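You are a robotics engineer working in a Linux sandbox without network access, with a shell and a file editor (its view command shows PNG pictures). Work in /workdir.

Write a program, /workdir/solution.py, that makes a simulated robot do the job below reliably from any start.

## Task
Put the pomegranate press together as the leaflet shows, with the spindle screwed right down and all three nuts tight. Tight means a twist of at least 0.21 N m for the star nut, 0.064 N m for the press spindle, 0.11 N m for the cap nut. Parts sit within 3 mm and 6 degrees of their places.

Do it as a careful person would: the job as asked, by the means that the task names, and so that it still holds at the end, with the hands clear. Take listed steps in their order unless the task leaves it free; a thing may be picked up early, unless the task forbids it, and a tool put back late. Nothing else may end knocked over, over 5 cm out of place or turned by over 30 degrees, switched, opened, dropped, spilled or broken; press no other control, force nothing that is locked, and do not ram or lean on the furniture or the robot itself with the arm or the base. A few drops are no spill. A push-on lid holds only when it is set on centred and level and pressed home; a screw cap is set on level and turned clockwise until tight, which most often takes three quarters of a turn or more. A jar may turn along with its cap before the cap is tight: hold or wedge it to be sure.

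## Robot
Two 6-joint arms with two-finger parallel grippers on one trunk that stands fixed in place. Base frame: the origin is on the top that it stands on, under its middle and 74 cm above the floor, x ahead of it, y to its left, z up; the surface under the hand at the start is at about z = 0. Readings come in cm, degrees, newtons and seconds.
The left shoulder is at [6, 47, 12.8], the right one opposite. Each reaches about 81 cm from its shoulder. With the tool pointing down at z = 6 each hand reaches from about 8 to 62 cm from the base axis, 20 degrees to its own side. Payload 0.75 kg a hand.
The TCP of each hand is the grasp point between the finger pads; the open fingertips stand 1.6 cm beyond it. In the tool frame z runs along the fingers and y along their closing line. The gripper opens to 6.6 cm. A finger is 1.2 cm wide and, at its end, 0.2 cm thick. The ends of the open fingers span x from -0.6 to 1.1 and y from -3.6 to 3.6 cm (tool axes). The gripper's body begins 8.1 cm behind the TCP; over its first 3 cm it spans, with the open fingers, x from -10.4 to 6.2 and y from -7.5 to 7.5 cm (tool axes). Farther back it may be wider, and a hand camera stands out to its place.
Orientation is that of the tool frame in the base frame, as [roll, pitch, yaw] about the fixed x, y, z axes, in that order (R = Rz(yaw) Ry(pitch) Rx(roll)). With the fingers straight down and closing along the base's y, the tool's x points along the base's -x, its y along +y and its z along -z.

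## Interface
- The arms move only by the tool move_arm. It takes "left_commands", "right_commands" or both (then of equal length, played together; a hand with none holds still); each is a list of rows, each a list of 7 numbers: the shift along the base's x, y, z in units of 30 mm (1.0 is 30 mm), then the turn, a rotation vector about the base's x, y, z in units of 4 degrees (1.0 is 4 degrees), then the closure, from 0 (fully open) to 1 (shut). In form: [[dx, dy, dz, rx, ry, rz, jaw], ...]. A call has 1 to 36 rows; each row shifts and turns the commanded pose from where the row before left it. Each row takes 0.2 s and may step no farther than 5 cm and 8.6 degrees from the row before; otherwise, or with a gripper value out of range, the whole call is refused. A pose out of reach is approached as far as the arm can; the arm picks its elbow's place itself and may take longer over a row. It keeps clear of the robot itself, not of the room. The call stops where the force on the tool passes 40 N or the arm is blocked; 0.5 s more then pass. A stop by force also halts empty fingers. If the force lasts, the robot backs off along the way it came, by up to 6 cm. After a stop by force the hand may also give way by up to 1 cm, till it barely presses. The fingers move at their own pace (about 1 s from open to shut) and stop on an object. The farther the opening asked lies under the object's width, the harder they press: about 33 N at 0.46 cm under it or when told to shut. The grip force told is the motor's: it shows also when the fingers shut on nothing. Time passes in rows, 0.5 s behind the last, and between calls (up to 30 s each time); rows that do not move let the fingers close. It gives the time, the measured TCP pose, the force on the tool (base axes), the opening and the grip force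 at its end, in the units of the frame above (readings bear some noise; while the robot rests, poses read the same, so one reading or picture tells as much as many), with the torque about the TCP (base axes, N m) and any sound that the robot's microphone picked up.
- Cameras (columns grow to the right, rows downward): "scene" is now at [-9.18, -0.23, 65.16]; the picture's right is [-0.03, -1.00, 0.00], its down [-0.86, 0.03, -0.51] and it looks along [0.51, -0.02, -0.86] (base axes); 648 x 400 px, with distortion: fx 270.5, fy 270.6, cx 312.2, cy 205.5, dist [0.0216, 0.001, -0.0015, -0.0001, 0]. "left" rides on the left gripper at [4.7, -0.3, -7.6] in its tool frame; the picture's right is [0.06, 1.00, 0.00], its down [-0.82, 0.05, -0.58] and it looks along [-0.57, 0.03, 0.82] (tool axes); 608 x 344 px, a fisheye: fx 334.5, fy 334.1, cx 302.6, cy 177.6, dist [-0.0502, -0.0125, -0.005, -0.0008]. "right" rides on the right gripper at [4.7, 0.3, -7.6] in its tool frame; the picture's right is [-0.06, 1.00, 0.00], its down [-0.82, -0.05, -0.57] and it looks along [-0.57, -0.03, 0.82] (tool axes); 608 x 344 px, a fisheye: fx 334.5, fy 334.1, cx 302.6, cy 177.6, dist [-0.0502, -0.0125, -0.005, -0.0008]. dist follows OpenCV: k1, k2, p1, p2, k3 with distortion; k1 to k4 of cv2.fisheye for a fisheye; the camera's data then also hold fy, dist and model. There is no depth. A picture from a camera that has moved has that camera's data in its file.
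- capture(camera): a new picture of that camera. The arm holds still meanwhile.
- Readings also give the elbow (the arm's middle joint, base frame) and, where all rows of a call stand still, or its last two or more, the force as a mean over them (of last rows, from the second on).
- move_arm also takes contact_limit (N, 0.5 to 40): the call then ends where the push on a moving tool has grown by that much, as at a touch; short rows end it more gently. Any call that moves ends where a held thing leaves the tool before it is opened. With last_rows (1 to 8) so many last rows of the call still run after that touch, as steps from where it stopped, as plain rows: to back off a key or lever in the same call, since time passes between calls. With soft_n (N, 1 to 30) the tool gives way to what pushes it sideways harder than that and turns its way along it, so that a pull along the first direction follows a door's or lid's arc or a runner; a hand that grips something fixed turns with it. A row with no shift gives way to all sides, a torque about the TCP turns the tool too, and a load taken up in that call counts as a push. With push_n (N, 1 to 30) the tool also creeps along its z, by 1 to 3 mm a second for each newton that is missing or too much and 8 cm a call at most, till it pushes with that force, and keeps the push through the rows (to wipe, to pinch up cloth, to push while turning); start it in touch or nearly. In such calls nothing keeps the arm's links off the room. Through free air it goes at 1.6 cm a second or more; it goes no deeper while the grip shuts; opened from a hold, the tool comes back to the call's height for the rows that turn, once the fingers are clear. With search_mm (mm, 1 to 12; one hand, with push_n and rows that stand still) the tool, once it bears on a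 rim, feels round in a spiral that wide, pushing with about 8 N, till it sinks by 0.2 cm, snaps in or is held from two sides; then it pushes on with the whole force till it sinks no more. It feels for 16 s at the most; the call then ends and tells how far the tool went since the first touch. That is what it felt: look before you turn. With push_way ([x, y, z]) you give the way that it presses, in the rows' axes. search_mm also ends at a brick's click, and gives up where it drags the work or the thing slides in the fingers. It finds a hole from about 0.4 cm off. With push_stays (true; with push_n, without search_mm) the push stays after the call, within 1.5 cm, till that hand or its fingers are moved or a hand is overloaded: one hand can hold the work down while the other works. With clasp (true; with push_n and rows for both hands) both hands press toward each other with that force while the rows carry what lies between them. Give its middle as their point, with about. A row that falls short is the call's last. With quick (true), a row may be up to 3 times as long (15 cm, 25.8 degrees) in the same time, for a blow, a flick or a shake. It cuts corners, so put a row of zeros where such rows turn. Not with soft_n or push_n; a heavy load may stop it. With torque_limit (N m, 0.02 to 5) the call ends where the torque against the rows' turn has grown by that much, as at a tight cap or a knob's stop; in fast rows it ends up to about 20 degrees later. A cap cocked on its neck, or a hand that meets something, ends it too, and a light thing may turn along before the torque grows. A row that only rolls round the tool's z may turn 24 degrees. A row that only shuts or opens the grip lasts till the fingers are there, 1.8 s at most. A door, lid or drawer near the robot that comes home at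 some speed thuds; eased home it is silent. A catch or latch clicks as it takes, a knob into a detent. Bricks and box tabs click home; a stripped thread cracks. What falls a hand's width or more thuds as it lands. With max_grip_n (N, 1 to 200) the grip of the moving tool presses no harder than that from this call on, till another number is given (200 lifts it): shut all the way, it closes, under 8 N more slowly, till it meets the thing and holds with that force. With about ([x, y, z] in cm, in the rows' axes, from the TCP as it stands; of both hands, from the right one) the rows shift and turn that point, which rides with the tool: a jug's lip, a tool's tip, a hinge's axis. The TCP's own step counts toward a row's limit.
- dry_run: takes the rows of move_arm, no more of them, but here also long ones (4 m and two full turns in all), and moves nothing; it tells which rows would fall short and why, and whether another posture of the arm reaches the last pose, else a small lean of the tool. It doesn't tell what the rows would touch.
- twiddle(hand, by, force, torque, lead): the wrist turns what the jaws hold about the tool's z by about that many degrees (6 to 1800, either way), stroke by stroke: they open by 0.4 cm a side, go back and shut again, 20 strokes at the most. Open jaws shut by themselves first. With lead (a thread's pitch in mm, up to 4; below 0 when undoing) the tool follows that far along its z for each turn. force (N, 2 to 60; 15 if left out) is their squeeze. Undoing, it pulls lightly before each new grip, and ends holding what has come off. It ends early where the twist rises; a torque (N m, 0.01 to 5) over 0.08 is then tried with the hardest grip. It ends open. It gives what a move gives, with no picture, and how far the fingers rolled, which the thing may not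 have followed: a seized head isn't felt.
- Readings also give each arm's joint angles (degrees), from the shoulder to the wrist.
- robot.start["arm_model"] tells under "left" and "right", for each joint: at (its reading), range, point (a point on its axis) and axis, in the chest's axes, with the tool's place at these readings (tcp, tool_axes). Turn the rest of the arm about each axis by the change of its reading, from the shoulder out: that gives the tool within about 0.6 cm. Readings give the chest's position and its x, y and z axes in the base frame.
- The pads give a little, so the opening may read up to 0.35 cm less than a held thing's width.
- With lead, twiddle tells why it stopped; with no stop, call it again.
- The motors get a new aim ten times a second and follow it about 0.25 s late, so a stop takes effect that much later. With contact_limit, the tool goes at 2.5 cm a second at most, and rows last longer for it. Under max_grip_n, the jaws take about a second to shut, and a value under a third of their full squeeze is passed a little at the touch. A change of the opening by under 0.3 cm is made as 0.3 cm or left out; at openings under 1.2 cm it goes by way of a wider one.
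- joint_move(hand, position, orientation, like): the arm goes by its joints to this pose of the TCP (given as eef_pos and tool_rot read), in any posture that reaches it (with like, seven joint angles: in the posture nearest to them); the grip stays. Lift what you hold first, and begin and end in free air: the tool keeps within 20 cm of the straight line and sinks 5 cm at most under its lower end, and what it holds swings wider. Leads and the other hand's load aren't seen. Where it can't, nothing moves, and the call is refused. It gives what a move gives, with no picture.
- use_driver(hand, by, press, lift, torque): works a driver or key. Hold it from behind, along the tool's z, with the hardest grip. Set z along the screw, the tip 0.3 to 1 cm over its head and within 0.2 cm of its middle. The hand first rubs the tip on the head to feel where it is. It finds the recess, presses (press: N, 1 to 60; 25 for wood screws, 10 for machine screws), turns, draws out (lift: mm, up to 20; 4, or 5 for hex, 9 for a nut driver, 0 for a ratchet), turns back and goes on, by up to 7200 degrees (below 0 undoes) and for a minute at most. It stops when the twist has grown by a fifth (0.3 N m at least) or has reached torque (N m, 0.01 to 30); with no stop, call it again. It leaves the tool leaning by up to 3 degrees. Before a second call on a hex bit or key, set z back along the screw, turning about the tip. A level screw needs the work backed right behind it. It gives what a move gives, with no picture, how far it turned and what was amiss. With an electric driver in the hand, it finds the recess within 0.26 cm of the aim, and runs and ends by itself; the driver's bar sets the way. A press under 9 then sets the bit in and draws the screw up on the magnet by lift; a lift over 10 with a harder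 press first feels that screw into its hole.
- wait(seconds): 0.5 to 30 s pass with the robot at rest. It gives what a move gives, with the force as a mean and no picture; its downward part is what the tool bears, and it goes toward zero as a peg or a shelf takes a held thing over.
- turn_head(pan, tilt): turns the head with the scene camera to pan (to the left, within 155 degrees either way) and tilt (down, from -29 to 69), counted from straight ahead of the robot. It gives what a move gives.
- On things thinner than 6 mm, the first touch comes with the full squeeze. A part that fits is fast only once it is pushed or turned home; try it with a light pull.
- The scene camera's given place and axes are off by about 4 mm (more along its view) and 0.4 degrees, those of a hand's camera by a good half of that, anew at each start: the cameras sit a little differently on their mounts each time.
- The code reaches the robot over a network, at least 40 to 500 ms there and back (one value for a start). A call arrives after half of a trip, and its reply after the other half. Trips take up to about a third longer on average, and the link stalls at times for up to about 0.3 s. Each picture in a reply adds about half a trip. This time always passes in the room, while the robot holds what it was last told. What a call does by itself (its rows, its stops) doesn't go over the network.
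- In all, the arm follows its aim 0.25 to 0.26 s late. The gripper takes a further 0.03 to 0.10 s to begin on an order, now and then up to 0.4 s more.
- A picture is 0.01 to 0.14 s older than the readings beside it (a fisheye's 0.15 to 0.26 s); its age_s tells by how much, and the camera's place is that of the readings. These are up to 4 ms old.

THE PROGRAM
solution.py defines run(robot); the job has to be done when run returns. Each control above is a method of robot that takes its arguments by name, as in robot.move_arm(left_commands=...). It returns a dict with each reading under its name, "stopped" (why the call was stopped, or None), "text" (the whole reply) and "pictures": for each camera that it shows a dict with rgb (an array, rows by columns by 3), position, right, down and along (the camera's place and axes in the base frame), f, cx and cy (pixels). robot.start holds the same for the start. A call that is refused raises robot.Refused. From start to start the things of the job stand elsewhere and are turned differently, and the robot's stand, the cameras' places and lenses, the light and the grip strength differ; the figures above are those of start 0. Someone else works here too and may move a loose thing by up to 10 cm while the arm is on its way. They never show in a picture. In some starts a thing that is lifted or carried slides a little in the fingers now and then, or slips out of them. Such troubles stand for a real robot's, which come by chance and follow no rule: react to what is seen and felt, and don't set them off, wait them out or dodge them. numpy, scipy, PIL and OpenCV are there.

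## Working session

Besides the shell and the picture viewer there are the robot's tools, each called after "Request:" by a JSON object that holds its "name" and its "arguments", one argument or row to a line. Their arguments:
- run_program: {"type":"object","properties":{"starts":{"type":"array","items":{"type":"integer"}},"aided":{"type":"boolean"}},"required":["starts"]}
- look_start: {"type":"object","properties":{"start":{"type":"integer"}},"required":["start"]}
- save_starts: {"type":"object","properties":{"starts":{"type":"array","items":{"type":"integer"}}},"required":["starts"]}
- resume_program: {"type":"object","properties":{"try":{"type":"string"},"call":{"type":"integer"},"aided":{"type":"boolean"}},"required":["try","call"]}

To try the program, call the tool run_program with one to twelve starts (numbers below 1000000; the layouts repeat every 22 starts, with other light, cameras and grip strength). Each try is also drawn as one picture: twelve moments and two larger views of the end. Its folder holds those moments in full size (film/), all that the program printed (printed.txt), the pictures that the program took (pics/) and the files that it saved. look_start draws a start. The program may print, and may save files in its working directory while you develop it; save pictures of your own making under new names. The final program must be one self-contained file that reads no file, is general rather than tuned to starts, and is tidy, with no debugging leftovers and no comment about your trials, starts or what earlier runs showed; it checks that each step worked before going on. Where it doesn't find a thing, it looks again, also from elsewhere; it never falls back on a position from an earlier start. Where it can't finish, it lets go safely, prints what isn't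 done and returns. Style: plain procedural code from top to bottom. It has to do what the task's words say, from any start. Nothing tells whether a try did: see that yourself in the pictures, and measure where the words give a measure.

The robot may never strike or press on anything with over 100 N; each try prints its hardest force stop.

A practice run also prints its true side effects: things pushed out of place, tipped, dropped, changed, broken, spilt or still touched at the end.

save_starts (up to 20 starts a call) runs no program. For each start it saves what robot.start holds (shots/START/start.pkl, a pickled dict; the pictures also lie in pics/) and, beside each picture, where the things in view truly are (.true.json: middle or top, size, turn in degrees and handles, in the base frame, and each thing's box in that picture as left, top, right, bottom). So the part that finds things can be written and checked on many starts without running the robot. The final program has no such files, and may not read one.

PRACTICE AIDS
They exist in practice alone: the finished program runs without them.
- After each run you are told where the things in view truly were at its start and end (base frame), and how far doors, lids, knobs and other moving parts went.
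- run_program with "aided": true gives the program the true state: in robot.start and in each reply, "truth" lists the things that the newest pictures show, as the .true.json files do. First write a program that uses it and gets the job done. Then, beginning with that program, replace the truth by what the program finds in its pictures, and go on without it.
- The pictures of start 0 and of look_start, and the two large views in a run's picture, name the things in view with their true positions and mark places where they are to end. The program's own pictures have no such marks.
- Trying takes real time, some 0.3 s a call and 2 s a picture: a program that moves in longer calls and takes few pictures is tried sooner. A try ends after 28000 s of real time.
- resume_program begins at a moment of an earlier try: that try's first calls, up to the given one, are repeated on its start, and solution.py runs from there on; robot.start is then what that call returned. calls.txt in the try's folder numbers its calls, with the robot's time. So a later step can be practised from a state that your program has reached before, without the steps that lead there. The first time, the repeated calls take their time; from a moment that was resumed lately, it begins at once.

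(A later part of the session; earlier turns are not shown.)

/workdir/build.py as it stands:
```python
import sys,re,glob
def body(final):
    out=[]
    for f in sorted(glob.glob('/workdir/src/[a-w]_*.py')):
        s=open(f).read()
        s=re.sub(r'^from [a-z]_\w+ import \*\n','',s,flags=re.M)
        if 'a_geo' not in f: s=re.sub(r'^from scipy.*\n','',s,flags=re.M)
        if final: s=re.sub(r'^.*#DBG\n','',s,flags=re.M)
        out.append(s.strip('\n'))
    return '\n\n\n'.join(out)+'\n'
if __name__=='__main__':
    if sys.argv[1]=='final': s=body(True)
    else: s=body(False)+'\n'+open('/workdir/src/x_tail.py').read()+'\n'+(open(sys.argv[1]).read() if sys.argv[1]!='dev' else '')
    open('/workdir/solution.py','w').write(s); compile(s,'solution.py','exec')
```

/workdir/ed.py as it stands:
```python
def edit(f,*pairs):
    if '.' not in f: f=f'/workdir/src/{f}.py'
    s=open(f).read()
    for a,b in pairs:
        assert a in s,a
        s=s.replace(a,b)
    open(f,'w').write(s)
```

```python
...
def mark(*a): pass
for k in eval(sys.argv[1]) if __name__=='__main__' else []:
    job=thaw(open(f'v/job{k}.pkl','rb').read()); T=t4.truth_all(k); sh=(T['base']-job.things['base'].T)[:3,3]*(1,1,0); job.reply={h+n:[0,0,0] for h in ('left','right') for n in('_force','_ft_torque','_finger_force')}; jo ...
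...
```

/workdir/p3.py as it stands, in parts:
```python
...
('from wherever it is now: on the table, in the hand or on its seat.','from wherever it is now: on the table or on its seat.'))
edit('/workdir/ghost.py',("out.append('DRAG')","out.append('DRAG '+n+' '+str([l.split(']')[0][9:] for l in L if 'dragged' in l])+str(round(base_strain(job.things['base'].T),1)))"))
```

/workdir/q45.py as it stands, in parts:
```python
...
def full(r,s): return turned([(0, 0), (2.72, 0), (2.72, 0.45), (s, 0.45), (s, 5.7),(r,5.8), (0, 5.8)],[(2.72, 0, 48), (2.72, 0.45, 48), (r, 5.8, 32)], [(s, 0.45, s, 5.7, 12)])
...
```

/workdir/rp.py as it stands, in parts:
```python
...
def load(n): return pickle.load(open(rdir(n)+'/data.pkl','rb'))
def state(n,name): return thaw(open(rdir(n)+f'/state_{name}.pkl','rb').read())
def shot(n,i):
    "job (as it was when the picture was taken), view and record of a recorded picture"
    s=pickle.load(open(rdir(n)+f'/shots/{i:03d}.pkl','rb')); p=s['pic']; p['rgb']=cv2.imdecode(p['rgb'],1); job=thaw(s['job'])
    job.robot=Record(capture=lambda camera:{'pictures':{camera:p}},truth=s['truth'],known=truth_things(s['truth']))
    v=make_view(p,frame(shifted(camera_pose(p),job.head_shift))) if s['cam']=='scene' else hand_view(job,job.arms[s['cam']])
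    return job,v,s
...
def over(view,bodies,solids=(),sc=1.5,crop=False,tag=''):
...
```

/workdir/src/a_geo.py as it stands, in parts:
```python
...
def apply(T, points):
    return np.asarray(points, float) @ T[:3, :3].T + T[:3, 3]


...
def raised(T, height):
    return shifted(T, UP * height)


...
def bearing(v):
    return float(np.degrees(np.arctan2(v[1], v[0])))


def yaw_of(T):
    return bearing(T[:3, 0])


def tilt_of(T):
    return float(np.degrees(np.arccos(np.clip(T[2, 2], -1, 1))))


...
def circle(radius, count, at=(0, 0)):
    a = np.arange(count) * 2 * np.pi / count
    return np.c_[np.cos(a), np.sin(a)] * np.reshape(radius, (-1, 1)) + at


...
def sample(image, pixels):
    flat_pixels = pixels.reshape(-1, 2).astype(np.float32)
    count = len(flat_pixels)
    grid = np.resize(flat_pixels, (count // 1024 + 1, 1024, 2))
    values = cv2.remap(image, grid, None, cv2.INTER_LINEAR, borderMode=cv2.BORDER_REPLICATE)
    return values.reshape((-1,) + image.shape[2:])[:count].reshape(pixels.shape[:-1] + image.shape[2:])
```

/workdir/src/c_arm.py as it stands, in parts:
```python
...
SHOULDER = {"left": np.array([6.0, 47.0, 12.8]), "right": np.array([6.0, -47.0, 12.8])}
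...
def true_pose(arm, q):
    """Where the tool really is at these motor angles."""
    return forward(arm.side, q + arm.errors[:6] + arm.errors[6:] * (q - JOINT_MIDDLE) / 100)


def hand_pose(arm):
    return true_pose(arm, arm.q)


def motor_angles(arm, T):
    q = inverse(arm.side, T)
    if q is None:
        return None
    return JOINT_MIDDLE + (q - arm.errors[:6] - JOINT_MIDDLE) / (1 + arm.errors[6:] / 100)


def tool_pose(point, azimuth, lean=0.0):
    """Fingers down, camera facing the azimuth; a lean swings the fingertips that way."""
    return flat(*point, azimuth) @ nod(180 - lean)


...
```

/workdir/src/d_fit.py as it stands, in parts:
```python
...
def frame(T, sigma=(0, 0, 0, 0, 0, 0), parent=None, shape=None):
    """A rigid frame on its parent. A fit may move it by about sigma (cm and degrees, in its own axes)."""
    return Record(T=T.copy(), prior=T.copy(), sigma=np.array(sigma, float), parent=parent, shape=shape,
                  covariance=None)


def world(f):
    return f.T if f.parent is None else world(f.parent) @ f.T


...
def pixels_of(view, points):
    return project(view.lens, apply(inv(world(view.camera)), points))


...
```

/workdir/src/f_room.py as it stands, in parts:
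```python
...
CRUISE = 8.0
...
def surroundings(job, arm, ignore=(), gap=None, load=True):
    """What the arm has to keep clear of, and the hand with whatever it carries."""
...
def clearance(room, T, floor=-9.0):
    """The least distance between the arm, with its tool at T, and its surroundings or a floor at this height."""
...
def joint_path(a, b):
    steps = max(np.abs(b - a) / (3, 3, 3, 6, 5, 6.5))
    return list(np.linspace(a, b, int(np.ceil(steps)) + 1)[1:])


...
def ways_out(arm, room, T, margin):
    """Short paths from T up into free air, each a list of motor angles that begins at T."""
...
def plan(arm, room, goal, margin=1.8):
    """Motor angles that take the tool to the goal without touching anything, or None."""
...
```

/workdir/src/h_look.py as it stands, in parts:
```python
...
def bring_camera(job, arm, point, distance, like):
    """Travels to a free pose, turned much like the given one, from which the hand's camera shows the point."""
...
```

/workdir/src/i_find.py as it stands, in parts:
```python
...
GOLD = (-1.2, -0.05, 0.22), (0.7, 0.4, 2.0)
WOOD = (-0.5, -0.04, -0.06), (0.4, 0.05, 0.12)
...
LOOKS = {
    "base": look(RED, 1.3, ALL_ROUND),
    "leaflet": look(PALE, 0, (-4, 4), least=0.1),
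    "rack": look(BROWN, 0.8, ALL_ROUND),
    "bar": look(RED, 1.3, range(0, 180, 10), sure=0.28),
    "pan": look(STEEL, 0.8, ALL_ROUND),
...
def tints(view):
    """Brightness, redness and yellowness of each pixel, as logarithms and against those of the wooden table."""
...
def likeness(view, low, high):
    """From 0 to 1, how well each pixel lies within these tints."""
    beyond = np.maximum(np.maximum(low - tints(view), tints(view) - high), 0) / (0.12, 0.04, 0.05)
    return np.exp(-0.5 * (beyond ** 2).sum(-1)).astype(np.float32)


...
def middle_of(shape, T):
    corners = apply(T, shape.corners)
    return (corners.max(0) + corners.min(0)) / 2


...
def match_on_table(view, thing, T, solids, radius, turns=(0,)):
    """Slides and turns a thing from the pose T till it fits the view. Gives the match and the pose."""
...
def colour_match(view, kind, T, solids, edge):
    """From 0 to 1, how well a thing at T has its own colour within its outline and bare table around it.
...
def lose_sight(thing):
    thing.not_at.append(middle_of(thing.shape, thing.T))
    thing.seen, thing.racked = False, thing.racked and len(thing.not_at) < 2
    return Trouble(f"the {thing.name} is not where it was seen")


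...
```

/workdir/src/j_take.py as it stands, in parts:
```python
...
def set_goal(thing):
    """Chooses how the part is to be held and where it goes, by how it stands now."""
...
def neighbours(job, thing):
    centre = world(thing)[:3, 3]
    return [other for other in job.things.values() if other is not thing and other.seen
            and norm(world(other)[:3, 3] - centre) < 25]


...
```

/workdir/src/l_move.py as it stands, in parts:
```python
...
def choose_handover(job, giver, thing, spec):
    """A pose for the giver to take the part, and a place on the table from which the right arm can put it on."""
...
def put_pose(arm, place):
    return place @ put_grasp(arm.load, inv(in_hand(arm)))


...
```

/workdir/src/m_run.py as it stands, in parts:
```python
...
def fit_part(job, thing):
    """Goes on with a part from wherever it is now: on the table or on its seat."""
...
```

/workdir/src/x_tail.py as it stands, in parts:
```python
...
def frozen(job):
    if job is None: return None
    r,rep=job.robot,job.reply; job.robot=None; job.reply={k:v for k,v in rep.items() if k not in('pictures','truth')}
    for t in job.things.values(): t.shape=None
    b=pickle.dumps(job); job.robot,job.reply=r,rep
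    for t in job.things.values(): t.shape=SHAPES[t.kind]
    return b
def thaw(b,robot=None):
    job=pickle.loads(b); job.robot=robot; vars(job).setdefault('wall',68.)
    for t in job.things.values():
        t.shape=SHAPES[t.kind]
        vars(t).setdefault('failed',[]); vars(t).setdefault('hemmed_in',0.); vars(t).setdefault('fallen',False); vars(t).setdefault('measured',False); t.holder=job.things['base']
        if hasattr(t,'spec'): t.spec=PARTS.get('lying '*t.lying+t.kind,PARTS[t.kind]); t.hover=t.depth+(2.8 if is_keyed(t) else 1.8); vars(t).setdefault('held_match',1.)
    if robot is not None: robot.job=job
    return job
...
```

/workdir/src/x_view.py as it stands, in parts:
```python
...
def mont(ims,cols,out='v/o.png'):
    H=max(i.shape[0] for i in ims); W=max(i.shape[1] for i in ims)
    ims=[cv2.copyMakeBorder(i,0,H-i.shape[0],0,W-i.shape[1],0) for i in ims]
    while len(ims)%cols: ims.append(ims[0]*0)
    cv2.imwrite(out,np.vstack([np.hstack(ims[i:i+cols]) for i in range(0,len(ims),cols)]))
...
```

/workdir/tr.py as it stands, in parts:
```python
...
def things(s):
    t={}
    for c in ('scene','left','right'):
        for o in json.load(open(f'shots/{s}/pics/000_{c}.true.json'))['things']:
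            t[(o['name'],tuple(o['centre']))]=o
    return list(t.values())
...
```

```bash
cd /workdir; cat src/k_put.py
```

```text
from j_take import *
# ---------------------------------------------------------------- putting parts on

GOOD_MATCH, POOR_MATCH = 0.3, 0.15
WITH_PLAY = ("cup", "catcher", "disc", "basket", "plunger")
HIDES_BASE = ("pan", "bar", "spindle")
HELD_TURNS = {"pan": (0, -3.5, 3.5), "basket": (0, -3.5, 3.5), "grip": (0, -7, 7, 15), "spindle": (0, -22, 22, 45)}
EASILY_TIPPED = ("pan", "plunger", "washer", "star", "spindle")
WIDER_SWINGS = (0.22, 0.33, 0.45)
AIMS = [(0, 0, 0), (0, 0, 0)] + [(*xy, 0.8 * (-1) ** k) for k, xy in enumerate(circle(0.19, 6)[[0, 3, 2, 5, 4, 1]])]


def measure_held(arm, view, touched=False, solids=()):
    """Fits the held part to a picture. It may sit as before, or have drooped, slid or swung between the pads."""
    thing, hold, solids = arm.load, arm.load.parent, list(solids)
    start, found, thin, flips = hold.T, [], thing.spec.width < 1, touched and thing.kind == "washer"
    spread = np.array((0.15, 0.12, 0.2, 2, 3, 5) if thin else (0.12, 0.08, 0.2, 1, 3 if flips else 0.7, 20))
    turns = HELD_TURNS.get(thing.kind, (0,))

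    def weigh(weight, T, turns):
        for turn, (reaches, leeway) in itertools.product(turns, (((2, 2), 0.15), ((6, 3, 2), 0.5))):
            hold.prior, hold.T, hold.sigma = T @ spin(turn), T @ spin(turn), spread * leeway
            fit([(view, [thing], solids)], reaches)
            match = agreement(view, [thing], solids)
            found.append((match * weight * np.exp(-norm(as_six(inv(T) @ hold.T) / spread) ** 2 / 16), match, hold.T))

    droops = np.array([2.5, 5] * thin) * -np.sign(thing.T[1, 3])
    nods = range(-60, 61, 10) if flips else (4, -4, 9, -9, 15, -15) * (thin or touched)
    guesses = [(1, start)] + [(0.95, start @ pose(R=rot((droop, 0, 0)))) for droop in droops]
    guesses += [(0.8, start @ pose(UP * slid)) for slid in (-0.3, -0.6, -0.9, 0.3, 0.6, 0.9)]
    guesses += [(0.85 if flips else 0.75, start @ nod(swing)) for swing in nods]
    for weight, T in guesses:
        weigh(weight, T, turns)
        if best_of(found)[1] > 0.85 * max(thing.held_match, GOOD_MATCH) and not flips:
            break
    for swing in (0, -12, 12, -25, 25):
        if best_of(found)[1] < 0.24:
            hold.prior, hold.T, hold.sigma = start @ nod(swing), start @ nod(swing), np.array((0.4, 0.1, 0.4, 3, 3, 8))
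            match = search(view, hold, [thing], solids, 1.0, turns)
            found.append((match * (0.5 if swing else 0.65), match, hold.T))
    worth, match, T = best_of(found)
    for turn in (-9, -6, -3, 3, 6, 9) * (thing.kind == "pan"):
        weigh(0.96 * worth / max(match, 0.01), T @ thing.T @ spin(turn) @ inv(thing.T), (0,))
    _, match, hold.T = best_of(found)
    hold.sigma = np.zeros(6)
    draw(view, [thing], solids, f'{thing.name} {match:.2f}')  #DBG
    print('   held', round(match, 2), len(found), as_six(inv(start) @ hold.T))  #DBG
    return match


def aim_view(view, thing):
    """For a part with one guide, the edges near that guide count most."""
    one_guide = thing is not None and not is_keyed(thing)
    view.focus = apply(thing.holder.T, (*thing.seat[:2], thing.spec.entry)) if one_guide else None


def play_of(part):
    """By how much a part may be off its place on the base."""
    sideways = 0.12 if part.kind in WITH_PLAY else 0.05
    return sideways, sideways, 0.05, 0, 0, 0.5 * is_keyed(part)


def measure_base(job, arm, view, radius):
    """Fits the base, with the parts on it, to a picture. Where it fits badly, it may have been pushed aside."""
    base, found = job.things["base"], []
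    start = flat(*base.T[:2, 3], 0, yaw_of(base.T))
    if radius < 0.3:
        tries = [(radius, (0,), 0.5, 1)]
    else:
        tries = [(radius, range(-6, 7, 3), 3, 1), (3.0, range(-18, 19, 3), 6, 0.85)]
    aim_view(view, arm.load)
    for reach, turns, turn, weight in tries:
        parts = [frame(part.T, play_of(part), base, part.shape) for part in with_parts(job, base)[1:]]
        base.prior = base.T = start
        base.sigma = np.array([reach, reach, 0.12, 0.25, 0.25, turn])
        match = search(view, base, [base] + parts, [arm.load] if arm.load else [], reach, turns)
        found.append((match * weight * (weight == 1 or match > GOOD_MATCH), match, base.T))
        if match > GOOD_MATCH or tilt_of(world(view.camera)) < 125:
            break
    _, match, base.T = best_of(found)
    base.sigma, view.focus = np.zeros(6), None
    return match


def lined_up(arm, aim=(0, 0, 0)):
    """The tool's pose that has the held part on its seat, with the least turn from how it is now."""
    thing = arm.load
    return thing.holder.T @ flat(*np.add(thing.seat, (*aim[:2], 0)), turn_on_seat(thing) + aim[2]) @ inv(in_hand(arm))


def height_over(arm, T):
    """How far the held part is above the place that it has with the tool at T."""
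    return -miss(arm, T, in_hand(arm)[:3, 3])[2]


def wiggle(job, arm, start, end, radius, twist=0.0):
    """Goes from one pose to another close by while the wrist swings the held part round in a rosette."""
    point, t = in_hand(arm)[:3, 3], np.linspace(0, 1, 64 if radius > 0.2 else 18 if arm.load.kind == "pan" else 32)
    swing, angle = radius * np.sin(np.pi * t) ** 0.7, 0.74 * np.arange(len(t))
    offsets = np.c_[swing * np.cos(angle), swing * np.sin(angle), twist * np.sin(4 * np.pi * t)]
    J = np.array([-miss(arm, hand_pose(arm), point, arm.q + 0.1 * np.eye(6)[j])[[0, 1, 5]] for j in (3, 4, 5)]).T / 0.1
    path = arm.q + np.linspace(fine_step(arm, start, point), fine_step(arm, end, point), len(t))
    path[:, 3:] += np.clip(np.linalg.solve(J, offsets.T).T, -20, 20)
    follow(job, arm, list(path), free=False)


def lower(job, arm, T, height, swings, enough=0.0):
    """Lowers the held part to a height over its place, swinging it where it catches. False if it stays caught."""
    for radius in swings:
        if radius:
            twist = 7 * radius * (arm.load.kind in ("pan", "bar", "grip"))
            wiggle(job, arm, raised(T, height_over(arm, T) - 0.05), raised(T, height), radius, twist)
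        else:
            slide(job, arm, raised(T, height), 0.4, free=False)
        print('   down', round(height, 2), radius, round(height_over(arm, T), 2), miss(arm, T, in_hand(arm)[:3, 3])[:2], job.reply[arm.side + '_force'])  #DBG
        if height_over(arm, T) < max(enough, max(height, -0.05) + (0.33 if 0 < radius < 0.2 else 0.45)):
            return True
    return False


def carry_over(job, arm, wrist=None):
    """Brings the held part over its seat, if asked with the wrist's roll near some angle."""
    thing = arm.load
    choices = [(score - (0 if wrist is None else abs(motor_angles(arm, T)[5] - wrist) / 60), T)
               for score, T in seat_choices(job, arm, thing, inv(in_hand(arm))) if score > -0.2]
    room = surroundings(job, arm)
    for _, T in sorted(choices, key=lambda choice: -choice[0])[:6]:
        if plan(arm, room, raised(T, thing.hover), 0.9):
            return travel(job, arm, raised(T, thing.hover))
    raise Trouble(f"the {thing.name} can't be brought to its place")


def look_past_load(job, arm, view):
    """A picture from a little aside, where more of the base and its parts show beside the held part."""
    here, room = hand_pose(arm), surroundings(job, arm)
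    bodies = [job.things["bar"]] * 3 * job.things["bar"].done + with_parts(job, arm.load.holder)
    bodies = [body for body in bodies if body.kind not in WITH_PLAY]
    choices = []
    for shift in lattice((-12, 12), (-12, 12), (-6 * arm.load.lying, 0), 3):
        if ease(arm, room, [shifted(here, shift)]) > 1.8:
            moved = [frame(shifted(world(body), -shift), shape=body.shape) for body in bodies]
            shown = sum(len(visible_edges(view, body, [arm.load]).index) for body in moved)
            choices.append((np.log(shown + 20) - 0.025 * norm(shift), shifted(here, shift)))
    if choices:
        approach(job, arm, best_of(choices)[1])
    return hand_view(job, arm)


def line_up(job, arm, aim, touched):
    """Brings the held part just over its guide, off by the aim (x, y, turn). Gives the tool's pose at the seat."""
    thing = arm.load
    view = hand_view(job, arm)
    if measure_held(arm, view, touched) < POOR_MATCH or tilt_of(world(thing)) > 28:
        raise Trouble(f"the {thing.name} does not sit in the fingers as it should")
    base = 0 if thing.kind in HIDES_BASE else measure_base(job, arm, view, 0.8)
    for _ in range(2):
        if base < 0.2:
            view = look_past_load(job, arm, view)
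            base = measure_base(job, arm, view, 0.8)
    print('  line up', round(base, 2), as_six(thing.parent.T))  #DBG
    if base < 0.2:
        raise Trouble(f"the place of the {thing.name} is not seen as it should be")
    if norm(miss(arm, lined_up(arm))[:2]) > 1:
        approach(job, arm, raised(lined_up(arm), thing.hover))
    slide(job, arm, raised(lined_up(arm), thing.depth + 0.6), 0.5)
    view = hand_view(job, arm)
    thing.held_match = measure_held(arm, view)
    if not is_keyed(thing):
        measure_base(job, arm, view, 0.25)
    debug_truth(job, arm)  #DBG
    T = lined_up(arm, aim)
    settle(job, arm, raised(T, thing.depth + 0.3), in_hand(arm)[:3, 3])
    return T


def stages(thing, down_to):
    """Heights over the seat by which the part is lowered, each with the swing that eases it past an edge there."""
    last, steps = down_to - (0.12 if thing.kind in WITH_PLAY else 0.3), [(thing.depth - 0.7, 0.13)]
    if thing.spec.entry == ROD_TOP:
        steps += [(THREAD_END + 0.3 - thing.seat[2], 0), (THREAD_END - 0.6 - thing.seat[2], 0.16)]
    steps += [(height, 0) for height in np.arange(steps[-1][0] - 1.6, last + 0.5, -1.6)]
    steps = [step for step in steps if step[0] > last + 0.05]
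    return steps + [(last, 0 if steps else 0.13)]


def is_threaded(job, arm):
    """A part that has missed its guide tips or slides between the pads instead of going down."""
    thing = arm.load
    match = measure_held(arm, hand_view(job, arm), True, with_parts(job, thing.holder))
    T = inv(thing.holder.T) @ world(thing)
    ends = apply(T, [(x * is_keyed(thing), 0, 0) for x in RODS])[:, 2]
    print('   threaded', round(match, 2), ends - thing.spec.entry, round(tilt_of(T), 1), truly(job, thing))  #DBG
    sunk = thing.spec.entry - ends.max() > (0.45 if thing.kind == "washer" else 0.25)
    level = tilt_of(T) < (5 if is_keyed(thing) else 25 if thing.kind == "washer" else 9)
    return sunk and level and match > 0.4 * thing.held_match and arm.gap > 0.8 * arm.load_gap


def go_down(job, arm, T, down_to):
    """Lowers the part from just over its guide. False if it has missed the guide or stays caught."""
    thing = arm.load
    for count, (height, swing) in enumerate(stages(thing, down_to)):
        if count:
            wider = WIDER_SWINGS[:1] if thing.kind == "washer" else WIDER_SWINGS
        else:
            wider = () if thing.kind in EASILY_TIPPED else WIDER_SWINGS[:2]
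        if not lower(job, arm, T, height, (swing, *wider), 0 if count else (down_to + thing.depth) / 2):
            return False
        if count < 2 and thing.kind in HIDES_BASE + ("washer", "star") and not is_threaded(job, arm):
            return False
    return True


def enter(job, arm, down_to):
    """Threads the held part onto its guide and lowers it to this height over its seat. Gives the seated pose."""
    thing = arm.load
    for attempt, aim in enumerate(AIMS):
        T = line_up(job, arm, aim, attempt > 0)
        if go_down(job, arm, T, down_to):
            return T
        rise(job, arm, thing.hover - height_over(arm, T))
    raise Trouble(f"the {thing.name} does not go into its place")


def centre_on_seat(job, arm, T):
    """Holds a part that has play on its seat just over the middle of that play."""
    point = in_hand(arm)[:3, 3]
    slide(job, arm, raised(T, min(height_over(arm, T), 0.3) + 0.2))
    view = hand_view(job, arm)
    measure_held(arm, view, solids=with_parts(job, arm.load.holder))
    measure_base(job, arm, view, 0.25)
    debug_truth(job, arm)  #DBG
    goal = shifted(T, (apply(lined_up(arm), point) - apply(T, point)) * (1, 1, 0))
    settle(job, arm, raised(goal, height_over(arm, T)), point, 0.04)
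    print('   centred', miss(arm, goal, point), (goal - T)[:2, 3])  #DBG


def twist_of(job, arm):
    """The torque against turning clockwise."""
    return -float(np.dot(job.reply[arm.side + "_ft_torque"], hand_pose(arm)[:3, 2]))


def find_square(job, arm):
    """Lowers the grip onto the spindle's square and turns it there till it drops over it."""
    T = enter(job, arm, 1.5)
    slide(job, arm, raised(T, 0.6), 0.4, free=False)
    top = max(height_over(arm, T), 1.15)
    for _ in range(27):
        if height_over(arm, T) < top - 0.3 or twist_of(job, arm) > 0.16:
            break
        before, T = T, T @ in_hand(arm) @ spin(-7) @ inv(in_hand(arm))
        wiggle(job, arm, raised(before, top - 0.6), raised(T, top - 0.7), 0.11)
        print('   keying', round(top, 2), round(height_over(arm, T), 2), round(miss(arm, T)[5], 1), round(twist_of(job, arm), 2))  #DBG
    if not lower(job, arm, lined_up(arm) @ spin(-1), -0.3, (0, *WIDER_SWINGS)):
        raise Trouble("the grip does not go over the square")
    return T


def let_go(job, arm, thing):
    set_gap(job, arm, min(thing.spec.opening, thing.spec.width + 1.4))
    rise(job, arm, 3)


def plunger_offset(job, arm, plunger):
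    """How far the plunger's top face is off the press's axis, as seen from above. Zero where that is not clear."""
    base, top = plunger.holder, apply(world(plunger), PLUNGER_TOP.corners.mean(0))
    bring_camera(job, arm, top, 15, tool_pose(top, bearing(top - SHOULDER[arm.side]), -30))
    view, face = hand_view(job, arm), frame(pose(plunger.seat), (0.25, 0.25, 0.02, 0, 0, 0), base, PLUNGER_TOP)
    clear = measure_base(job, arm, view, 0.4) > GOOD_MATCH and search(view, face, [face], [], 0.45) > 0.2
    print('  plunger off', clear, face.T[:2, 3], round(tilt_of(world(view.camera))), truly(job, plunger))  #DBG
    return base.T[:3, :2] @ face.T[:2, 3] * clear


def centre_plunger(job, arm, plunger, T, point):
    """The plunger has the basket's play as well as its own. If need be, the tool takes it again at T and shifts it."""
    for _ in range(3):
        offset = plunger_offset(job, arm, plunger)
        if not 0.13 < norm(offset) < 0.5:
            break
        approach(job, arm, raised(T, 3))
        slide(job, arm, T, 0.5)
        settle(job, arm, T, plunger.spec.pinch, 0.04)
        close_on(job, arm, plunger, plunger.spec, plunger.spec.force)
        T = shifted(T, -offset)
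        settle(job, arm, raised(T, 0.15), point, 0.04)
        let_go(job, arm, plunger)


def put_on(job, arm):
    """Puts the held part on the base and lets go of it."""
    thing = arm.load
    if thing.kind == "grip":
        carry_over(job, arm, wrist=-60)
        T = find_square(job, arm)
    else:
        carry_over(job, arm)
        T = enter(job, arm, thing.spec.slack)
    if thing.kind in WITH_PLAY:
        centre_on_seat(job, arm, T)
    else:
        relax(job, arm)
    T, point, arm.load = hand_pose(arm), in_hand(arm)[:3, 3], None
    put_on_seat(thing)
    let_go(job, arm, thing)
    if thing.kind == "plunger":
        centre_plunger(job, arm, thing, T, point)


def shows_plunger(view, plunger, others):
    """The plunger's edges are faint, but its black is easily told from the white disc under it."""
    points = apply(world(plunger), np.c_[np.r_[circle(0.5, 8), circle(1.8, 16)], [5.8] * 8 + [0.45] * 16])
    pixels = pixels_of(view, points)
    pixels = pixels[shows(view, pixels) & unhidden(view, points, others + [plunger])]
    return len(pixels) > 3 and np.median(sample(tints(view), pixels)[:, 0]) < -0.7


def measure_seated(job, arm, thing):
    """Fits the base and a part on it to a new picture. Gives the part's match and its pose on the base."""
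    view, found = hand_view(job, arm), []
    thing.parent = None
    if measure_base(job, arm, view, 0.4) > POOR_MATCH:
        for height in (0, 0.6, 1.2):
            body = frame(raised(flat(*thing.seat, yaw_of(thing.T)), height), parent=thing.holder, shape=thing.shape)
            body.name = thing.name  #DBG
            body.sigma = np.array([0.1, 0.1, 0.4, 1, 1, 0 if thing.kind in ROUND else 10])
            others = [other for other in with_parts(job, thing.holder) if other is not thing]
            match = search(view, body, [body], others, 0.4, ANY_TURN.get(thing.kind, (0,)))
            if thing.kind == "plunger":
                match += 0.1 if shows_plunger(view, body, others) else -0.1
            found.append((match * (1 if height <= thing.spec.slack else 0.8), body.T))
    thing.parent = thing.holder
    print('  seated', *[f'{m:.2f}@{T[2, 3] - thing.seat[2]:.2f}' for m, T in found], best_of(found + [(0, thing.T)])[1][:2, 3] - thing.seat[:2], truly(job, thing))  #DBG
    return best_of(found + [(0, thing.T)])


def check_seated(job, arm, thing):
    """Makes sure, if need be from several sides, that the part is on its seat. If not, it counts as loose again."""
    looks, turn = [], yaw_of(thing.T)
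    for side in (None, 0, 70, -70):
        if side is not None:
            middle = middle_of(thing.shape, world(thing))
            bring_camera(job, arm, middle, 18, tool_pose(middle, bearing(middle - SHOULDER[arm.side]) + side))
        match, T = measure_seated(job, arm, thing)
        height = T[2, 3] - thing.seat[2]
        in_place = -0.6 < height < thing.spec.slack + 0.55 and tilt_of(T) < 4
        in_place &= norm(T[:2, 3] - thing.seat[:2]) < 0.45 and not (is_keyed(thing) and abs(wrap(yaw_of(T) - turn)) > 5)
        looks.append((match, T))
        if in_place and match > 0.23:
            thing.T = flat(*thing.seat, turn if is_keyed(thing) else yaw_of(T))
            thing.T = raised(thing.T, max(height, 0) * (thing.kind in THREADS))
            return
    match, T = best_of(looks)
    thing.T, thing.parent, thing.seen = thing.holder.T @ T, None, match > 0.22
    thing.measured, thing.fallen, thing.done = thing.seen, may_lie_askew(thing) and not thing.seen, False
    raise Trouble(f"the {thing.name} is not on its seat")


# ---------------------------------------------------------------- screwing

STROKE = 150.0
THREADS = {"star": Record(tight=0.21, height=1.85), "spindle": Record(tight=0.064, height=5.8),
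           "cap": Record(tight=0.11, height=2.0)}


def upright_over(arm, thing, xy):
    """The tool's pose for turning a screwed part whose axis is at xy on the base."""
    point = (*xy, thing.seat[2] + THREADS[thing.kind].height)
    poses = [thing.holder.T @ tool_pose(point, azimuth) for azimuth in (90, -90)]
    poses = [(-abs(q[5]), T) for T in poses for q in [motor_angles(arm, T)] if within_limits(q)]
    if not poses:
        raise Trouble(f"the {thing.name} is out of reach")
    return best_of(poses)[1]


def straddle(job, arm, thing):
    """Puts the open fingers round a screwed part, on its axis. Gives the part's height over its seat."""
    set_gap(job, arm, thing.spec.width + 1.5)
    approach(job, arm, raised(upright_over(arm, thing, thing.seat[:2]), 3.5))
    if not arm.aim_known:
        regain_aim(job, arm)
    heights = []
    for height in (1.0, 0.0):
        match, T = measure_seated(job, arm, thing)
        trusted = match > 0.2 and norm(T[:2, 3] - thing.seat[:2]) < 0.35
        goal = raised(upright_over(arm, thing, T[:2, 3] if trusted else thing.seat[:2]), height)
        slide(job, arm, goal, 0.5)
        settle(job, arm, goal, (0, 0, 0.7), 0.05 + 0.1 * height)
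        heights += [T[2, 3] - thing.seat[2]] * bool(trusted)
    relax(job, arm)
    return min(heights, default=0.0)


def run_down(job, arm, thing):
    """Turns the part in long strokes till it meets its seat. The light grip slips there before the base can turn."""
    spec = thing.spec
    for _ in range(11):
        roll(job, arm, -STROKE - arm.q[5])
        close_on(job, arm, thing, spec, 15 / spec.width)
        free = roll(job, arm, STROKE - arm.q[5], torque_limit=0.06)
        print('   stroke', round(arm.q[5]), arm.gap, round(twist_of(job, arm), 2), job.reply[arm.side + '_force'], job.reply[arm.side + '_finger_force'])  #DBG
        set_gap(job, arm, spec.width + 1.1)
        if not free:
            break


def tighten(job, arm, thing, wanted):
    """Turns on in small steps with a hard grip, bearing down so that the base stays put. Gives the twist reached."""
    close_on(job, arm, thing, thing.spec, 200)
    follow(job, arm, [motor_angles(arm, raised(hand_pose(arm), -0.5))], free=False)
    twists, reached = [0.0, 0.0], 0.0
    for step in range(16):
        roll(job, arm, 3)
        twists.append(twist_of(job, arm))
        reached = max(reached, np.mean(twists[-3:]))
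        if reached >= wanted or (step > 8 and reached < 0.08):
            break
    print('   tighten', round(reached, 2), np.array(twists[2:]), arm.gap, job.reply[arm.side + '_force'], job.reply[arm.side + '_finger_force'])  #DBG
    relax(job, arm)
    set_gap(job, arm, thing.spec.width + 1.5)
    return reached


def screw_down(job, arm, thing):
    """Screws a part that rests on its thread right down. The twist aimed at allows for the wrist's own friction."""
    tight, twist, snug = THREADS[thing.kind].tight, 0.0, False
    for _ in range(10):
        height = straddle(job, arm, thing)
        snug = snug and height < 0.4
        if snug:
            twist = tighten(job, arm, thing, tight + 0.1)
        else:
            run_down(job, arm, thing)
        rise(job, arm, 3.5)
        snug = not snug or twist > 0.1
        if twist > tight + 0.075:
            thing.T = flat(*thing.seat, yaw_of(thing.T))
            measure_seated(job, arm, thing)  #DBG
            return
    raise Trouble(f"the {thing.name} does not get tight")
```

```bash
cd /workdir; cat > q52.py <<'E'
exec(open('rp.py').read())
ims=[]
for i in (107,109):
    job,v,s=shot((41,265),i); th=job.things['washer 1']; others=neighbours(job,th)
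    m,T=match_on_table(v,th,th.T,others,2.8); print(i,m,T[:3,3],th.T[:3,3],job.things['washer 2'].T[:3,3],job.edge,colour_match(v,'washer',T,others,job.edge))
    ims.append(over(v,[frame(T,shape=th.shape),job.things['rack']],sc=1.25,tag=i))
    l=likeness(v,*GOLD); w=likeness(v,*WOOD)
    ims.append(cv2.resize((np.dstack([0*l,w,l])*255).astype(np.uint8),None,fx=1.25,fy=1.25)[::-1,::-1].copy())
    p=pixels_of(v,apply(T,np.c_[circle(0.62,8),np.full(8,.2)])); print(sample(tints(v),p).round(2))
mont(ims,2,'v/o.png')
E
python q52.py
```

```text
107 0.591703045492792 [ 46.55 -48.52   1.6 ] [ 46.93 -43.86   1.61] [ 47.3  -48.45   1.62] -52.80000000000021 0.03551396974725686
[[ 0.62 -0.26  0.16]
 [ 0.64 -0.25  0.1 ]
 [ 0.66 -0.26  0.04]
 [ 0.68 -0.26 -0.05]
 [ 0.68 -0.26 -0.06]
 [ 0.65 -0.26  0.03]
 [ 0.63 -0.26  0.14]
 [ 0.61 -0.25  0.24]]
109 0.5914676082939196 [ 46.11 -43.94   1.6 ] [ 46.87 -44.03   1.6 ] [ 47.3  -48.61   1.6 ] -52.80000000000021 0.028008385678874023
[[ 0.83 -0.27 -0.05]
 [ 0.87 -0.27 -0.13]
 [ 0.9  -0.27 -0.07]
 [ 0.9  -0.27  0.07]
 [ 0.88 -0.27  0.25]
 [ 0.83 -0.28  0.29]
 [ 0.79 -0.28  0.18]
 [ 0.79 -0.28  0.04]]
```

View /workdir/v/o.png

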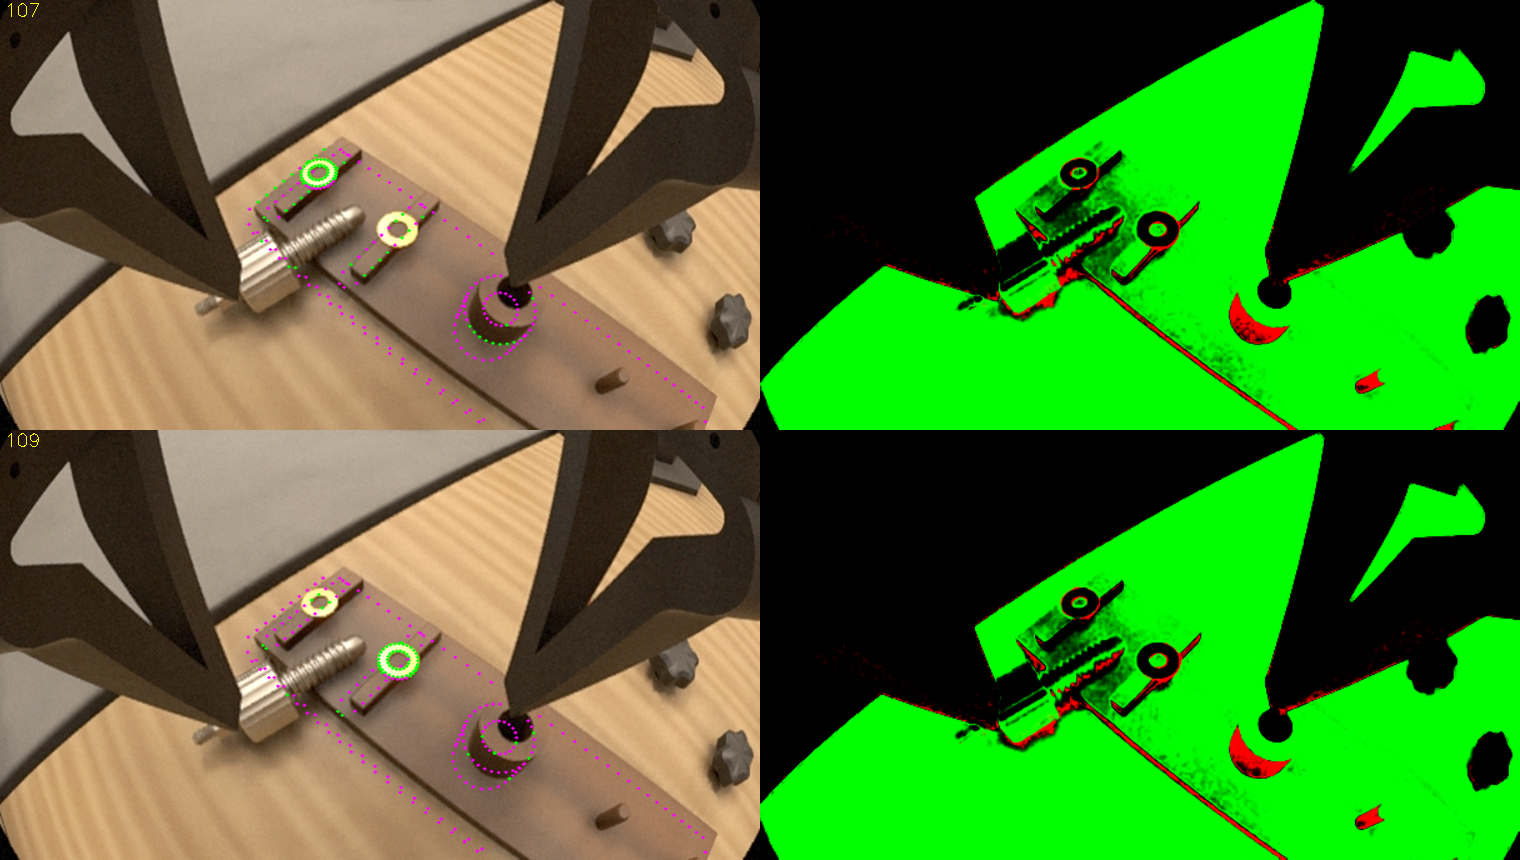

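```bash
cd /workdir; cat > p4.py <<'E'
from ed import edit
edit('j_take',("""    if match < (LOOKS[thing.kind].sure if radius > 1 else 0.12) or match * colour < 0.03:
        raise lose_sight(thing)""","""    if match < (LOOKS[thing.kind].sure if radius > 1 else 0.12) or (match * colour < 0.03 and match < 0.45):
        raise lose_sight(thing)"""),
('''    """Fits a loose part to a new picture; it counts as lost if it isn't there."""''','''    """Fits a loose part to a new picture; it counts as lost if it isn't there. Glare may hide its colour."""'''))
edit('h_look',("def bring_camera(job, arm, point, distance, like):","def bring_camera(job, arm, point, distance, like, lean_cost=0.25):"),
("np.abs(change) @ (0.1, 0.25, 0.7)","np.abs(change) @ (0.1, lean_cost, 0.7)"))
edit('i_find',("""    for distance in (16, 20, 14):
        bring_camera(job, arm, middle, distance, tool_pose(middle, bearing(middle - SHOULDER[arm.side]), -30))
""","""    for distance, side in ((16, 0), (20, 50), (14, -50)):
        from_above = tool_pose(middle, bearing(middle - SHOULDER[arm.side]) + side, -30)
        bring_camera(job, arm, middle, distance, from_above, lean_cost=1.0)
""".replace('from_above','steep')))
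E
PYTHONPATH=/workdir python p4.py; cat > q53.py <<'E'
exec(open('rp.py').read())
import time
def travel(job,arm,T): print('  cam',(T@arm.mount)[:3,3].round(1),'tilt',round(180-tilt_of(T@arm.mount)),'q',motor_angles(arm,T).round()); 
job=state((41,277),'star 2'); arm=job.arms['right']; th=job.things['spindle']; middle=middle_of(th.shape,th.T); arm.gap=6.6
for m in (middle,middle+(-4,5,0),middle+(0,12,0),middle+(-10,0,0),middle+(-20,-5,0)):
  print(m)
  for lc in (1.0,):
    for distance, side in ((16, 0), (20, 50), (14, -50)):
        t=time.time(); bring_camera(job, arm, m, distance, tool_pose(m, bearing(m - SHOULDER[arm.side]) + side, -30), lc); 
E
python q53.py
cat > q54.py <<'E'
exec(open('rp.py').read())
job=thaw(open('v/g15_pan_end.pkl','rb').read()); arm=job.arms['left']
print(arm.q.round(),hand_pose(arm)[:3,3],arm.load.name if arm.load else None, job.things['base'].T[:3,3])
for n,t in job.things.items(): print(n,world(t)[:3,3].round(1))
E
python q54.py
```

```text
[ 66.66 -41.54   1.3 ]
  cam [ 63.8 -42.1  17.1] tilt 8 q [-4. 38. 69. 37. 54. 91.]
  cam [ 66.9 -42.2  21.3] tilt 5 q [   7.   34.   65.   -7.   50. -165.]
  cam [ 66.5 -42.   15.4] tilt 5 q [  3.  36.  73.   9.  40. 163.]
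[ 62.66 -36.54   1.3 ]
  cam [ 63.1 -36.8  17.4] tilt 5 q [  1.  41.  60.  30.  68. 102.]
  cam [ 62.3 -37.2  21.3] tilt 5 q [  20.   38.   58.  -29.   73. -106.]
  cam [ 63.  -36.9  15.4] tilt 5 q [  1.  42.  63.  31.  66. 100.]
[ 66.66 -29.54   1.3 ]
  cam [ 66.2 -29.8  17.4] tilt 5 q [  25.   58.   28.  -28.   81. -111.]
  cam [ 67.  -30.2  21.3] tilt 5 q [  18.   39.   56.   -7.   54. -166.]
  cam [ 66.6 -30.1  15.4] tilt 5 q [ 14.  41.  64.   8.  44. 164.]
[ 56.66 -41.54   1.3 ]
  cam [ 57.2 -41.4  17.4] tilt 5 q [-3. 46. 51. 26. 97. 61.]
  cam [ 56.  -41.4  21.3] tilt 5 q [ 14.  54.  28. -23. 118. -50.]
  cam [ 57.2 -41.4  15.4] tilt 5 q [ -1.  57.  35.  21. 109.  46.]
[ 46.66 -46.54   1.3 ]
  cam [ 46.8 -46.   17.4] tilt 5 q [  2.  35.  71.   0. 102.   0.]
  cam [ 46.  -46.3  21.3] tilt 5 q [ 11.  26.  79. -19.  97. -39.]
  cam [ 47.2 -46.4  15.4] tilt 5 q [-8. 31. 82. 19. 89. 37.]
[-49.  14. 111.  -1.  45.   6.] [32.7  15.85  3.79] pan [ 29.12 -10.2   -0.06]
base [ 29.1 -10.2  -0.1]
leaflet [50.8  9.3 -0.2]
rack [ 42.3 -34.6   0. ]
cup [20.9 -8.4  1.4]
catcher [20.9 -8.4  3.6]
pan [36.3 18.7  1.5]
disc [19.8 18.2 -0. ]
basket [12.8  7.7 -0. ]
plunger [20.3 30.6 -0. ]
tube 1 [ 42.3 -24.1   0.8]
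tube 2 [ 42.3 -29.1   0.8]
bar [ 53.3 -28.4  -0. ]
washer 1 [ 42.3 -39.9   1.6]
washer 2 [ 42.3 -44.5   1.6]
star 1 [ 31.4 -28.5   0. ]
star 2 [ 34.  -34.7   0. ]
spindle [ 42.4 -34.8   0.8]
grip [ 24.4 -49.3   0. ]
cap [ 17.2 -38.3   0. ]
```

```bash
cd /workdir; cat > q54.py <<'E'
exec(open('rp.py').read())
import time
job=thaw(open('v/g15_pan.pkl','rb').read()); arm=job.arms['left']; th=job.things['pan']; set_goal(th); arm.calibrated=True
t=time.time(); better,(spec,T,place)=choose_handover(job,arm,th,th.spec); print(better,T[:3,3],place[:3,3],yaw_of(place),yaw_of(th.T),time.time()-t)
job=thaw(open('v/g15_pan_end.pkl','rb').read()); arm=job.arms['left']
goal=raised(put_pose(arm,place),4); print(arm.q.round(),motor_angles(arm,goal).round(),goal[:3,3])
room=surroundings(job,arm)
for m in (1.8,.9):
    outs, ins = ways_out(arm, room, hand_pose(arm), m), ways_out(arm, room, goal, m)
    print(m,len(outs),len(ins),clearance(room,goal),clearance(room,hand_pose(arm)))
    for w in outs: print('  out',len(w),true_pose(arm,w[-1])[:3,3].round(1),w[-1].round())
    for w in ins: print('  in',len(w),true_pose(arm,w[-1])[:3,3].round(1),w[-1].round())
for h in range(0,20,2): print(h,round(clearance(room,raised(goal,h)),2),motor_angles(arm,raised(goal,h)))
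E
python q54.py
```

```text
1.661121669729619 [35.39 23.19  2.23] [32.5  9.   0. ] -59.99999999999999 65.98816565454092 2.199686050415039
[-49.  14. 111.  -1.  45.   6.] [-48.  23.  91.  -8.  73. 134.] [32.29 13.56  6.3 ]
1.8 15 16 3.4818151663988663 6.627511470859347
  out 6 [32.7 15.9 11.3] [-49.   7. 104.  -1.  59.   5.]
  out 6 [31.9 16.9 11.2] [-49.   5. 107.  -1.  58.   6.]
  out 6 [30.5 18.4 10.5] [-49.   2. 113.  -1.  56.   6.]
  out 9 [26.2 23.4 10.4] [-49. -10. 126.  -1.  54.   6.]
  out 10 [32.7 15.9 17.3] [-49.   4.  96.  -1.  70.   5.]
  out 10 [31.3 17.7 17.1] [-49.  -0. 102.  -1.  68.   6.]
  out 10 [28.8 20.4 15.9] [-49.  -6. 111.  -1.  65.   5.]
  out 13 [22.9 27.2 13.8] [-49. -22. 131.  -1.  62.   6.]
  out 14 [32.7 15.9 23.3] [-49.   3.  86.  -1.  81.   5.]
  out 14 [30.7 18.6 23. ] [-48.  -3.  94.  -1.  79.   6.]
  out 14 [27.  22.5 21.2] [-49. -13. 108.  -1.  75.   5.]
  out 17 [19.7 31.  17.1] [-49. -35. 132.  -1.  72.   6.]
  out 18 [32.7 15.9 29.3] [-49.   5.  73.  -1.  93.   5.]
  out 18 [30.1 19.4 28.9] [-48.  -4.  84.  -1.  90.   6.]
  out 18 [25.3 24.5 26.6] [-49. -18. 102.  -1.  86.   5.]
  in 4 [32.3 13.6 10.8] [-48.  20.  86.  -8.  80. 133.]
  in 4 [33.1 13.6 10.7] [-48.  21.  85.  -7.  81. 134.]
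  in 5 [30.6 15.7 11.7] [-48.  15.  93.  -8.  79. 134.]
  in 6 [28.4 18.5 10.5] [-48.   9. 103.  -8.  75. 135.]
  in 8 [32.3 13.6 16.8] [-48.  18.  78.  -7.  91. 132.]
  in 8 [34.1 13.6 16.6] [-47.  21.  74.  -7.  92. 134.]
  in 9 [29.  17.8 17. ] [-48.   8.  92.  -7.  87. 133.]
  in 10 [25.3 22.4 13.8] [-47.  -2. 110.  -7.  78. 135.]
  in 12 [32.3 13.6 22.8] [-48.  18.  66.  -8. 102. 130.]
  in 12 [35.2 13.6 22.6] [-46.  22.  60.  -7. 105. 133.]
  in 13 [27.3 19.9 22.4] [-48.   1.  90.  -7.  96. 132.]
  in 14 [22.3 26.3 17.1] [-46. -13. 115.  -7.  84. 135.]
  in 16 [32.3 13.6 28.8] [-48.  21.  50.  -8. 116. 128.]
  in 16 [36.2 13.6 28.5] [-45.  30.  36.  -8. 121. 131.]
  in 17 [25.7 22.  27.8] [-47.  -3.  85.  -8. 105. 131.]
  in 18 [19.2 30.2 20.4] [-45. -23. 118.  -7.  92. 135.]
0.9 15 16 3.4818151663988663 6.627511470859347
  out 6 [32.7 15.9 11.3] [-49.   7. 104.  -1.  59.   5.]
  out 6 [31.9 16.9 11.2] [-49.   5. 107.  -1.  58.   6.]
  out 6 [30.5 18.4 10.5] [-49.   2. 113.  -1.  56.   6.]
  out 9 [26.2 23.4 10.4] [-49. -10. 126.  -1.  54.   6.]
  out 10 [32.7 15.9 17.3] [-49.   4.  96.  -1.  70.   5.]
  out 10 [31.3 17.7 17.1] [-49.  -0. 102.  -1.  68.   6.]
  out 10 [28.8 20.4 15.9] [-49.  -6. 111.  -1.  65.   5.]
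  out 13 [22.9 27.2 13.8] [-49. -22. 131.  -1.  62.   6.]
  out 14 [32.7 15.9 23.3] [-49.   3.  86.  -1.  81.   5.]
  out 14 [30.7 18.6 23. ] [-48.  -3.  94.  -1.  79.   6.]
  out 14 [27.  22.5 21.2] [-49. -13. 108.  -1.  75.   5.]
  out 17 [19.7 31.  17.1] [-49. -35. 132.  -1.  72.   6.]
  out 18 [32.7 15.9 29.3] [-49.   5.  73.  -1.  93.   5.]
  out 18 [30.1 19.4 28.9] [-48.  -4.  84.  -1.  90.   6.]
  out 18 [25.3 24.5 26.6] [-49. -18. 102.  -1.  86.   5.]
  in 4 [32.3 13.6 10.8] [-48.  20.  86.  -8.  80. 133.]
  in 4 [33.1 13.6 10.7] [-48.  21.  85.  -7.  81. 134.]
  in 5 [30.6 15.7 11.7] [-48.  15.  93.  -8.  79. 134.]
  in 6 [28.4 18.5 10.5] [-48.   9. 103.  -8.  75. 135.]
  in 8 [32.3 13.6 16.8] [-48.  18.  78.  -7.  91. 132.]
  in 8 [34.1 13.6 16.6] [-47.  21.  74.  -7.  92. 134.]
  in 9 [29.  17.8 17. ] [-48.   8.  92.  -7.  87. 133.]
  in 10 [25.3 22.4 13.8] [-47.  -2. 110.  -7.  78. 135.]
  in 12 [32.3 13.6 22.8] [-48.  18.  66.  -8. 102. 130.]
  in 12 [35.2 13.6 22.6] [-46.  22.  60.  -7. 105. 133.]
  in 13 [27.3 19.9 22.4] [-48.   1.  90.  -7.  96. 132.]
  in 14 [22.3 26.3 17.1] [-46. -13. 115.  -7.  84. 135.]
  in 16 [32.3 13.6 28.8] [-48.  21.  50.  -8. 116. 128.]
  in 16 [36.2 13.6 28.5] [-45.  30.  36.  -8. 121. 131.]
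  in 17 [25.7 22.  27.8] [-47.  -3.  85.  -8. 105. 131.]
  in 18 [19.2 30.2 20.4] [-45. -23. 118.  -7.  92. 135.]
0 3.48 [-48.34  23.18  90.54  -7.79  73.12 134.38]
2 4.56 [-48.34  21.74  88.73  -7.67  76.33 133.92]
4 5.84 [-48.34  20.49  86.66  -7.58  79.62 133.47]
6 5.84 [-48.34  19.46  84.3   -7.51  82.99 133.02]
8 5.84 [-48.34  18.64  81.65  -7.47  86.43 132.57]
10 6.41 [-48.34  18.04  78.68  -7.45  89.96 132.1 ]
12 6.41 [-48.34  17.69  75.37  -7.47  93.59 131.63]
14 6.41 [-48.34  17.61  71.68  -7.52  97.34 131.13]
16 6.41 [-48.34  17.81  67.55  -7.6  101.23 130.61]
18 6.41 [-48.34  18.35  62.89  -7.73 105.31 130.05]
```

```bash
cd /workdir; cat >> q54.py <<'E'
print('----')
res=[]
for i,a in enumerate(outs):
    for j,b in enumerate(ins):
        c=[clearance(room,true_pose(arm,q),CRUISE-.9) for q in joint_path(a[-1],b[-1])]
        res.append((round(min(c),2),i,j))
print(sorted(res)[::-1][:20]); t=time.time(); print(plan(arm,room,goal,.9) is None,plan(arm,room,goal,1.8) is None,time.time()-t)
E
python q54.py | sed -n '/----/,$p'
```

```text
----
[(10.0, 14, 14), (10.0, 14, 13), (10.0, 14, 12), (10.0, 14, 10), (10.0, 13, 14), (10.0, 13, 13), (10.0, 13, 12), (10.0, 13, 10), (10.0, 12, 14), (10.0, 12, 13), (10.0, 12, 12), (10.0, 12, 10), (10.0, 10, 14), (10.0, 10, 10), (10.0, 9, 14), (10.0, 9, 10), (10.0, 8, 14), (10.0, 8, 10), (8.21, 4, 14), (8.1, 10, 13)]
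False False 0.25120973587036133
```

```bash
cd /workdir; cat > q55.py <<'E'
import sys; sys.argv=['x','[]']
src=open('ghost.py').read().replace("if __name__=='__main__' else []","")
exec(src)
job=thaw(open('v/g15_pan.pkl','rb').read()); th=job.things['pan']
_sd=set_down
def set_down(job,arm,place):
    global G
    G=(frozen(job),place); print('place',place[:3,3],yaw_of(place)); _sd(job,arm,place)
try: fit_part(job,th)
except Trouble as e: print(e)
job=thaw(G[0]); place=G[1]; arm=job.arms['left']
goal=raised(put_pose(arm,place),4); print(arm.q.round(),motor_angles(arm,goal).round(),goal[:3,3],arm.calibrated)
room=surroundings(job,arm)
for m in (.9,):
    outs, ins = ways_out(arm, room, hand_pose(arm), m), ways_out(arm, room, goal, m)
    print(m,len(outs),len(ins),clearance(room,goal),clearance(room,hand_pose(arm)))
for h in range(0,20,2): print(h,round(clearance(room,raised(goal,h)),2),motor_angles(arm,raised(goal,h)))
E
python q55.py
```

```text
  grasp -9
  handover left 1.66 (0.24, array([ 10., -15.]))
  at grasp [-0. -0.  0.] [ 0. -0.  0. -0. -0.  0.]
  gap 0.24 [0, 0, 0]
place [ 10. -15.   0.] -30.00000000000003
no free way to a pose
[-49.  14. 111.  -1.  45.   6.] [-85.  49.  44.  -9.  82.  65.] [  7.54 -11.16   6.3 ] True
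0.9 15 3 2.1547548473142526 6.627511470859347
0 2.15 [-85.4   49.38  44.13  -9.11  82.26  65.49]
2 2.15 [-85.4   49.16  40.71  -9.05  85.85  64.92]
4 2.15 [-85.4   49.48  36.3   -9.02  89.9   64.27]
6 2.15 [-85.4   50.64  30.25  -9.06  94.73  63.51]
8 2.15 [-85.4   54.13  19.57  -9.22 101.83  62.35]
10 -9.0 None
12 -9.0 None
14 -9.0 None
16 -9.0 None
18 -9.0 None
```

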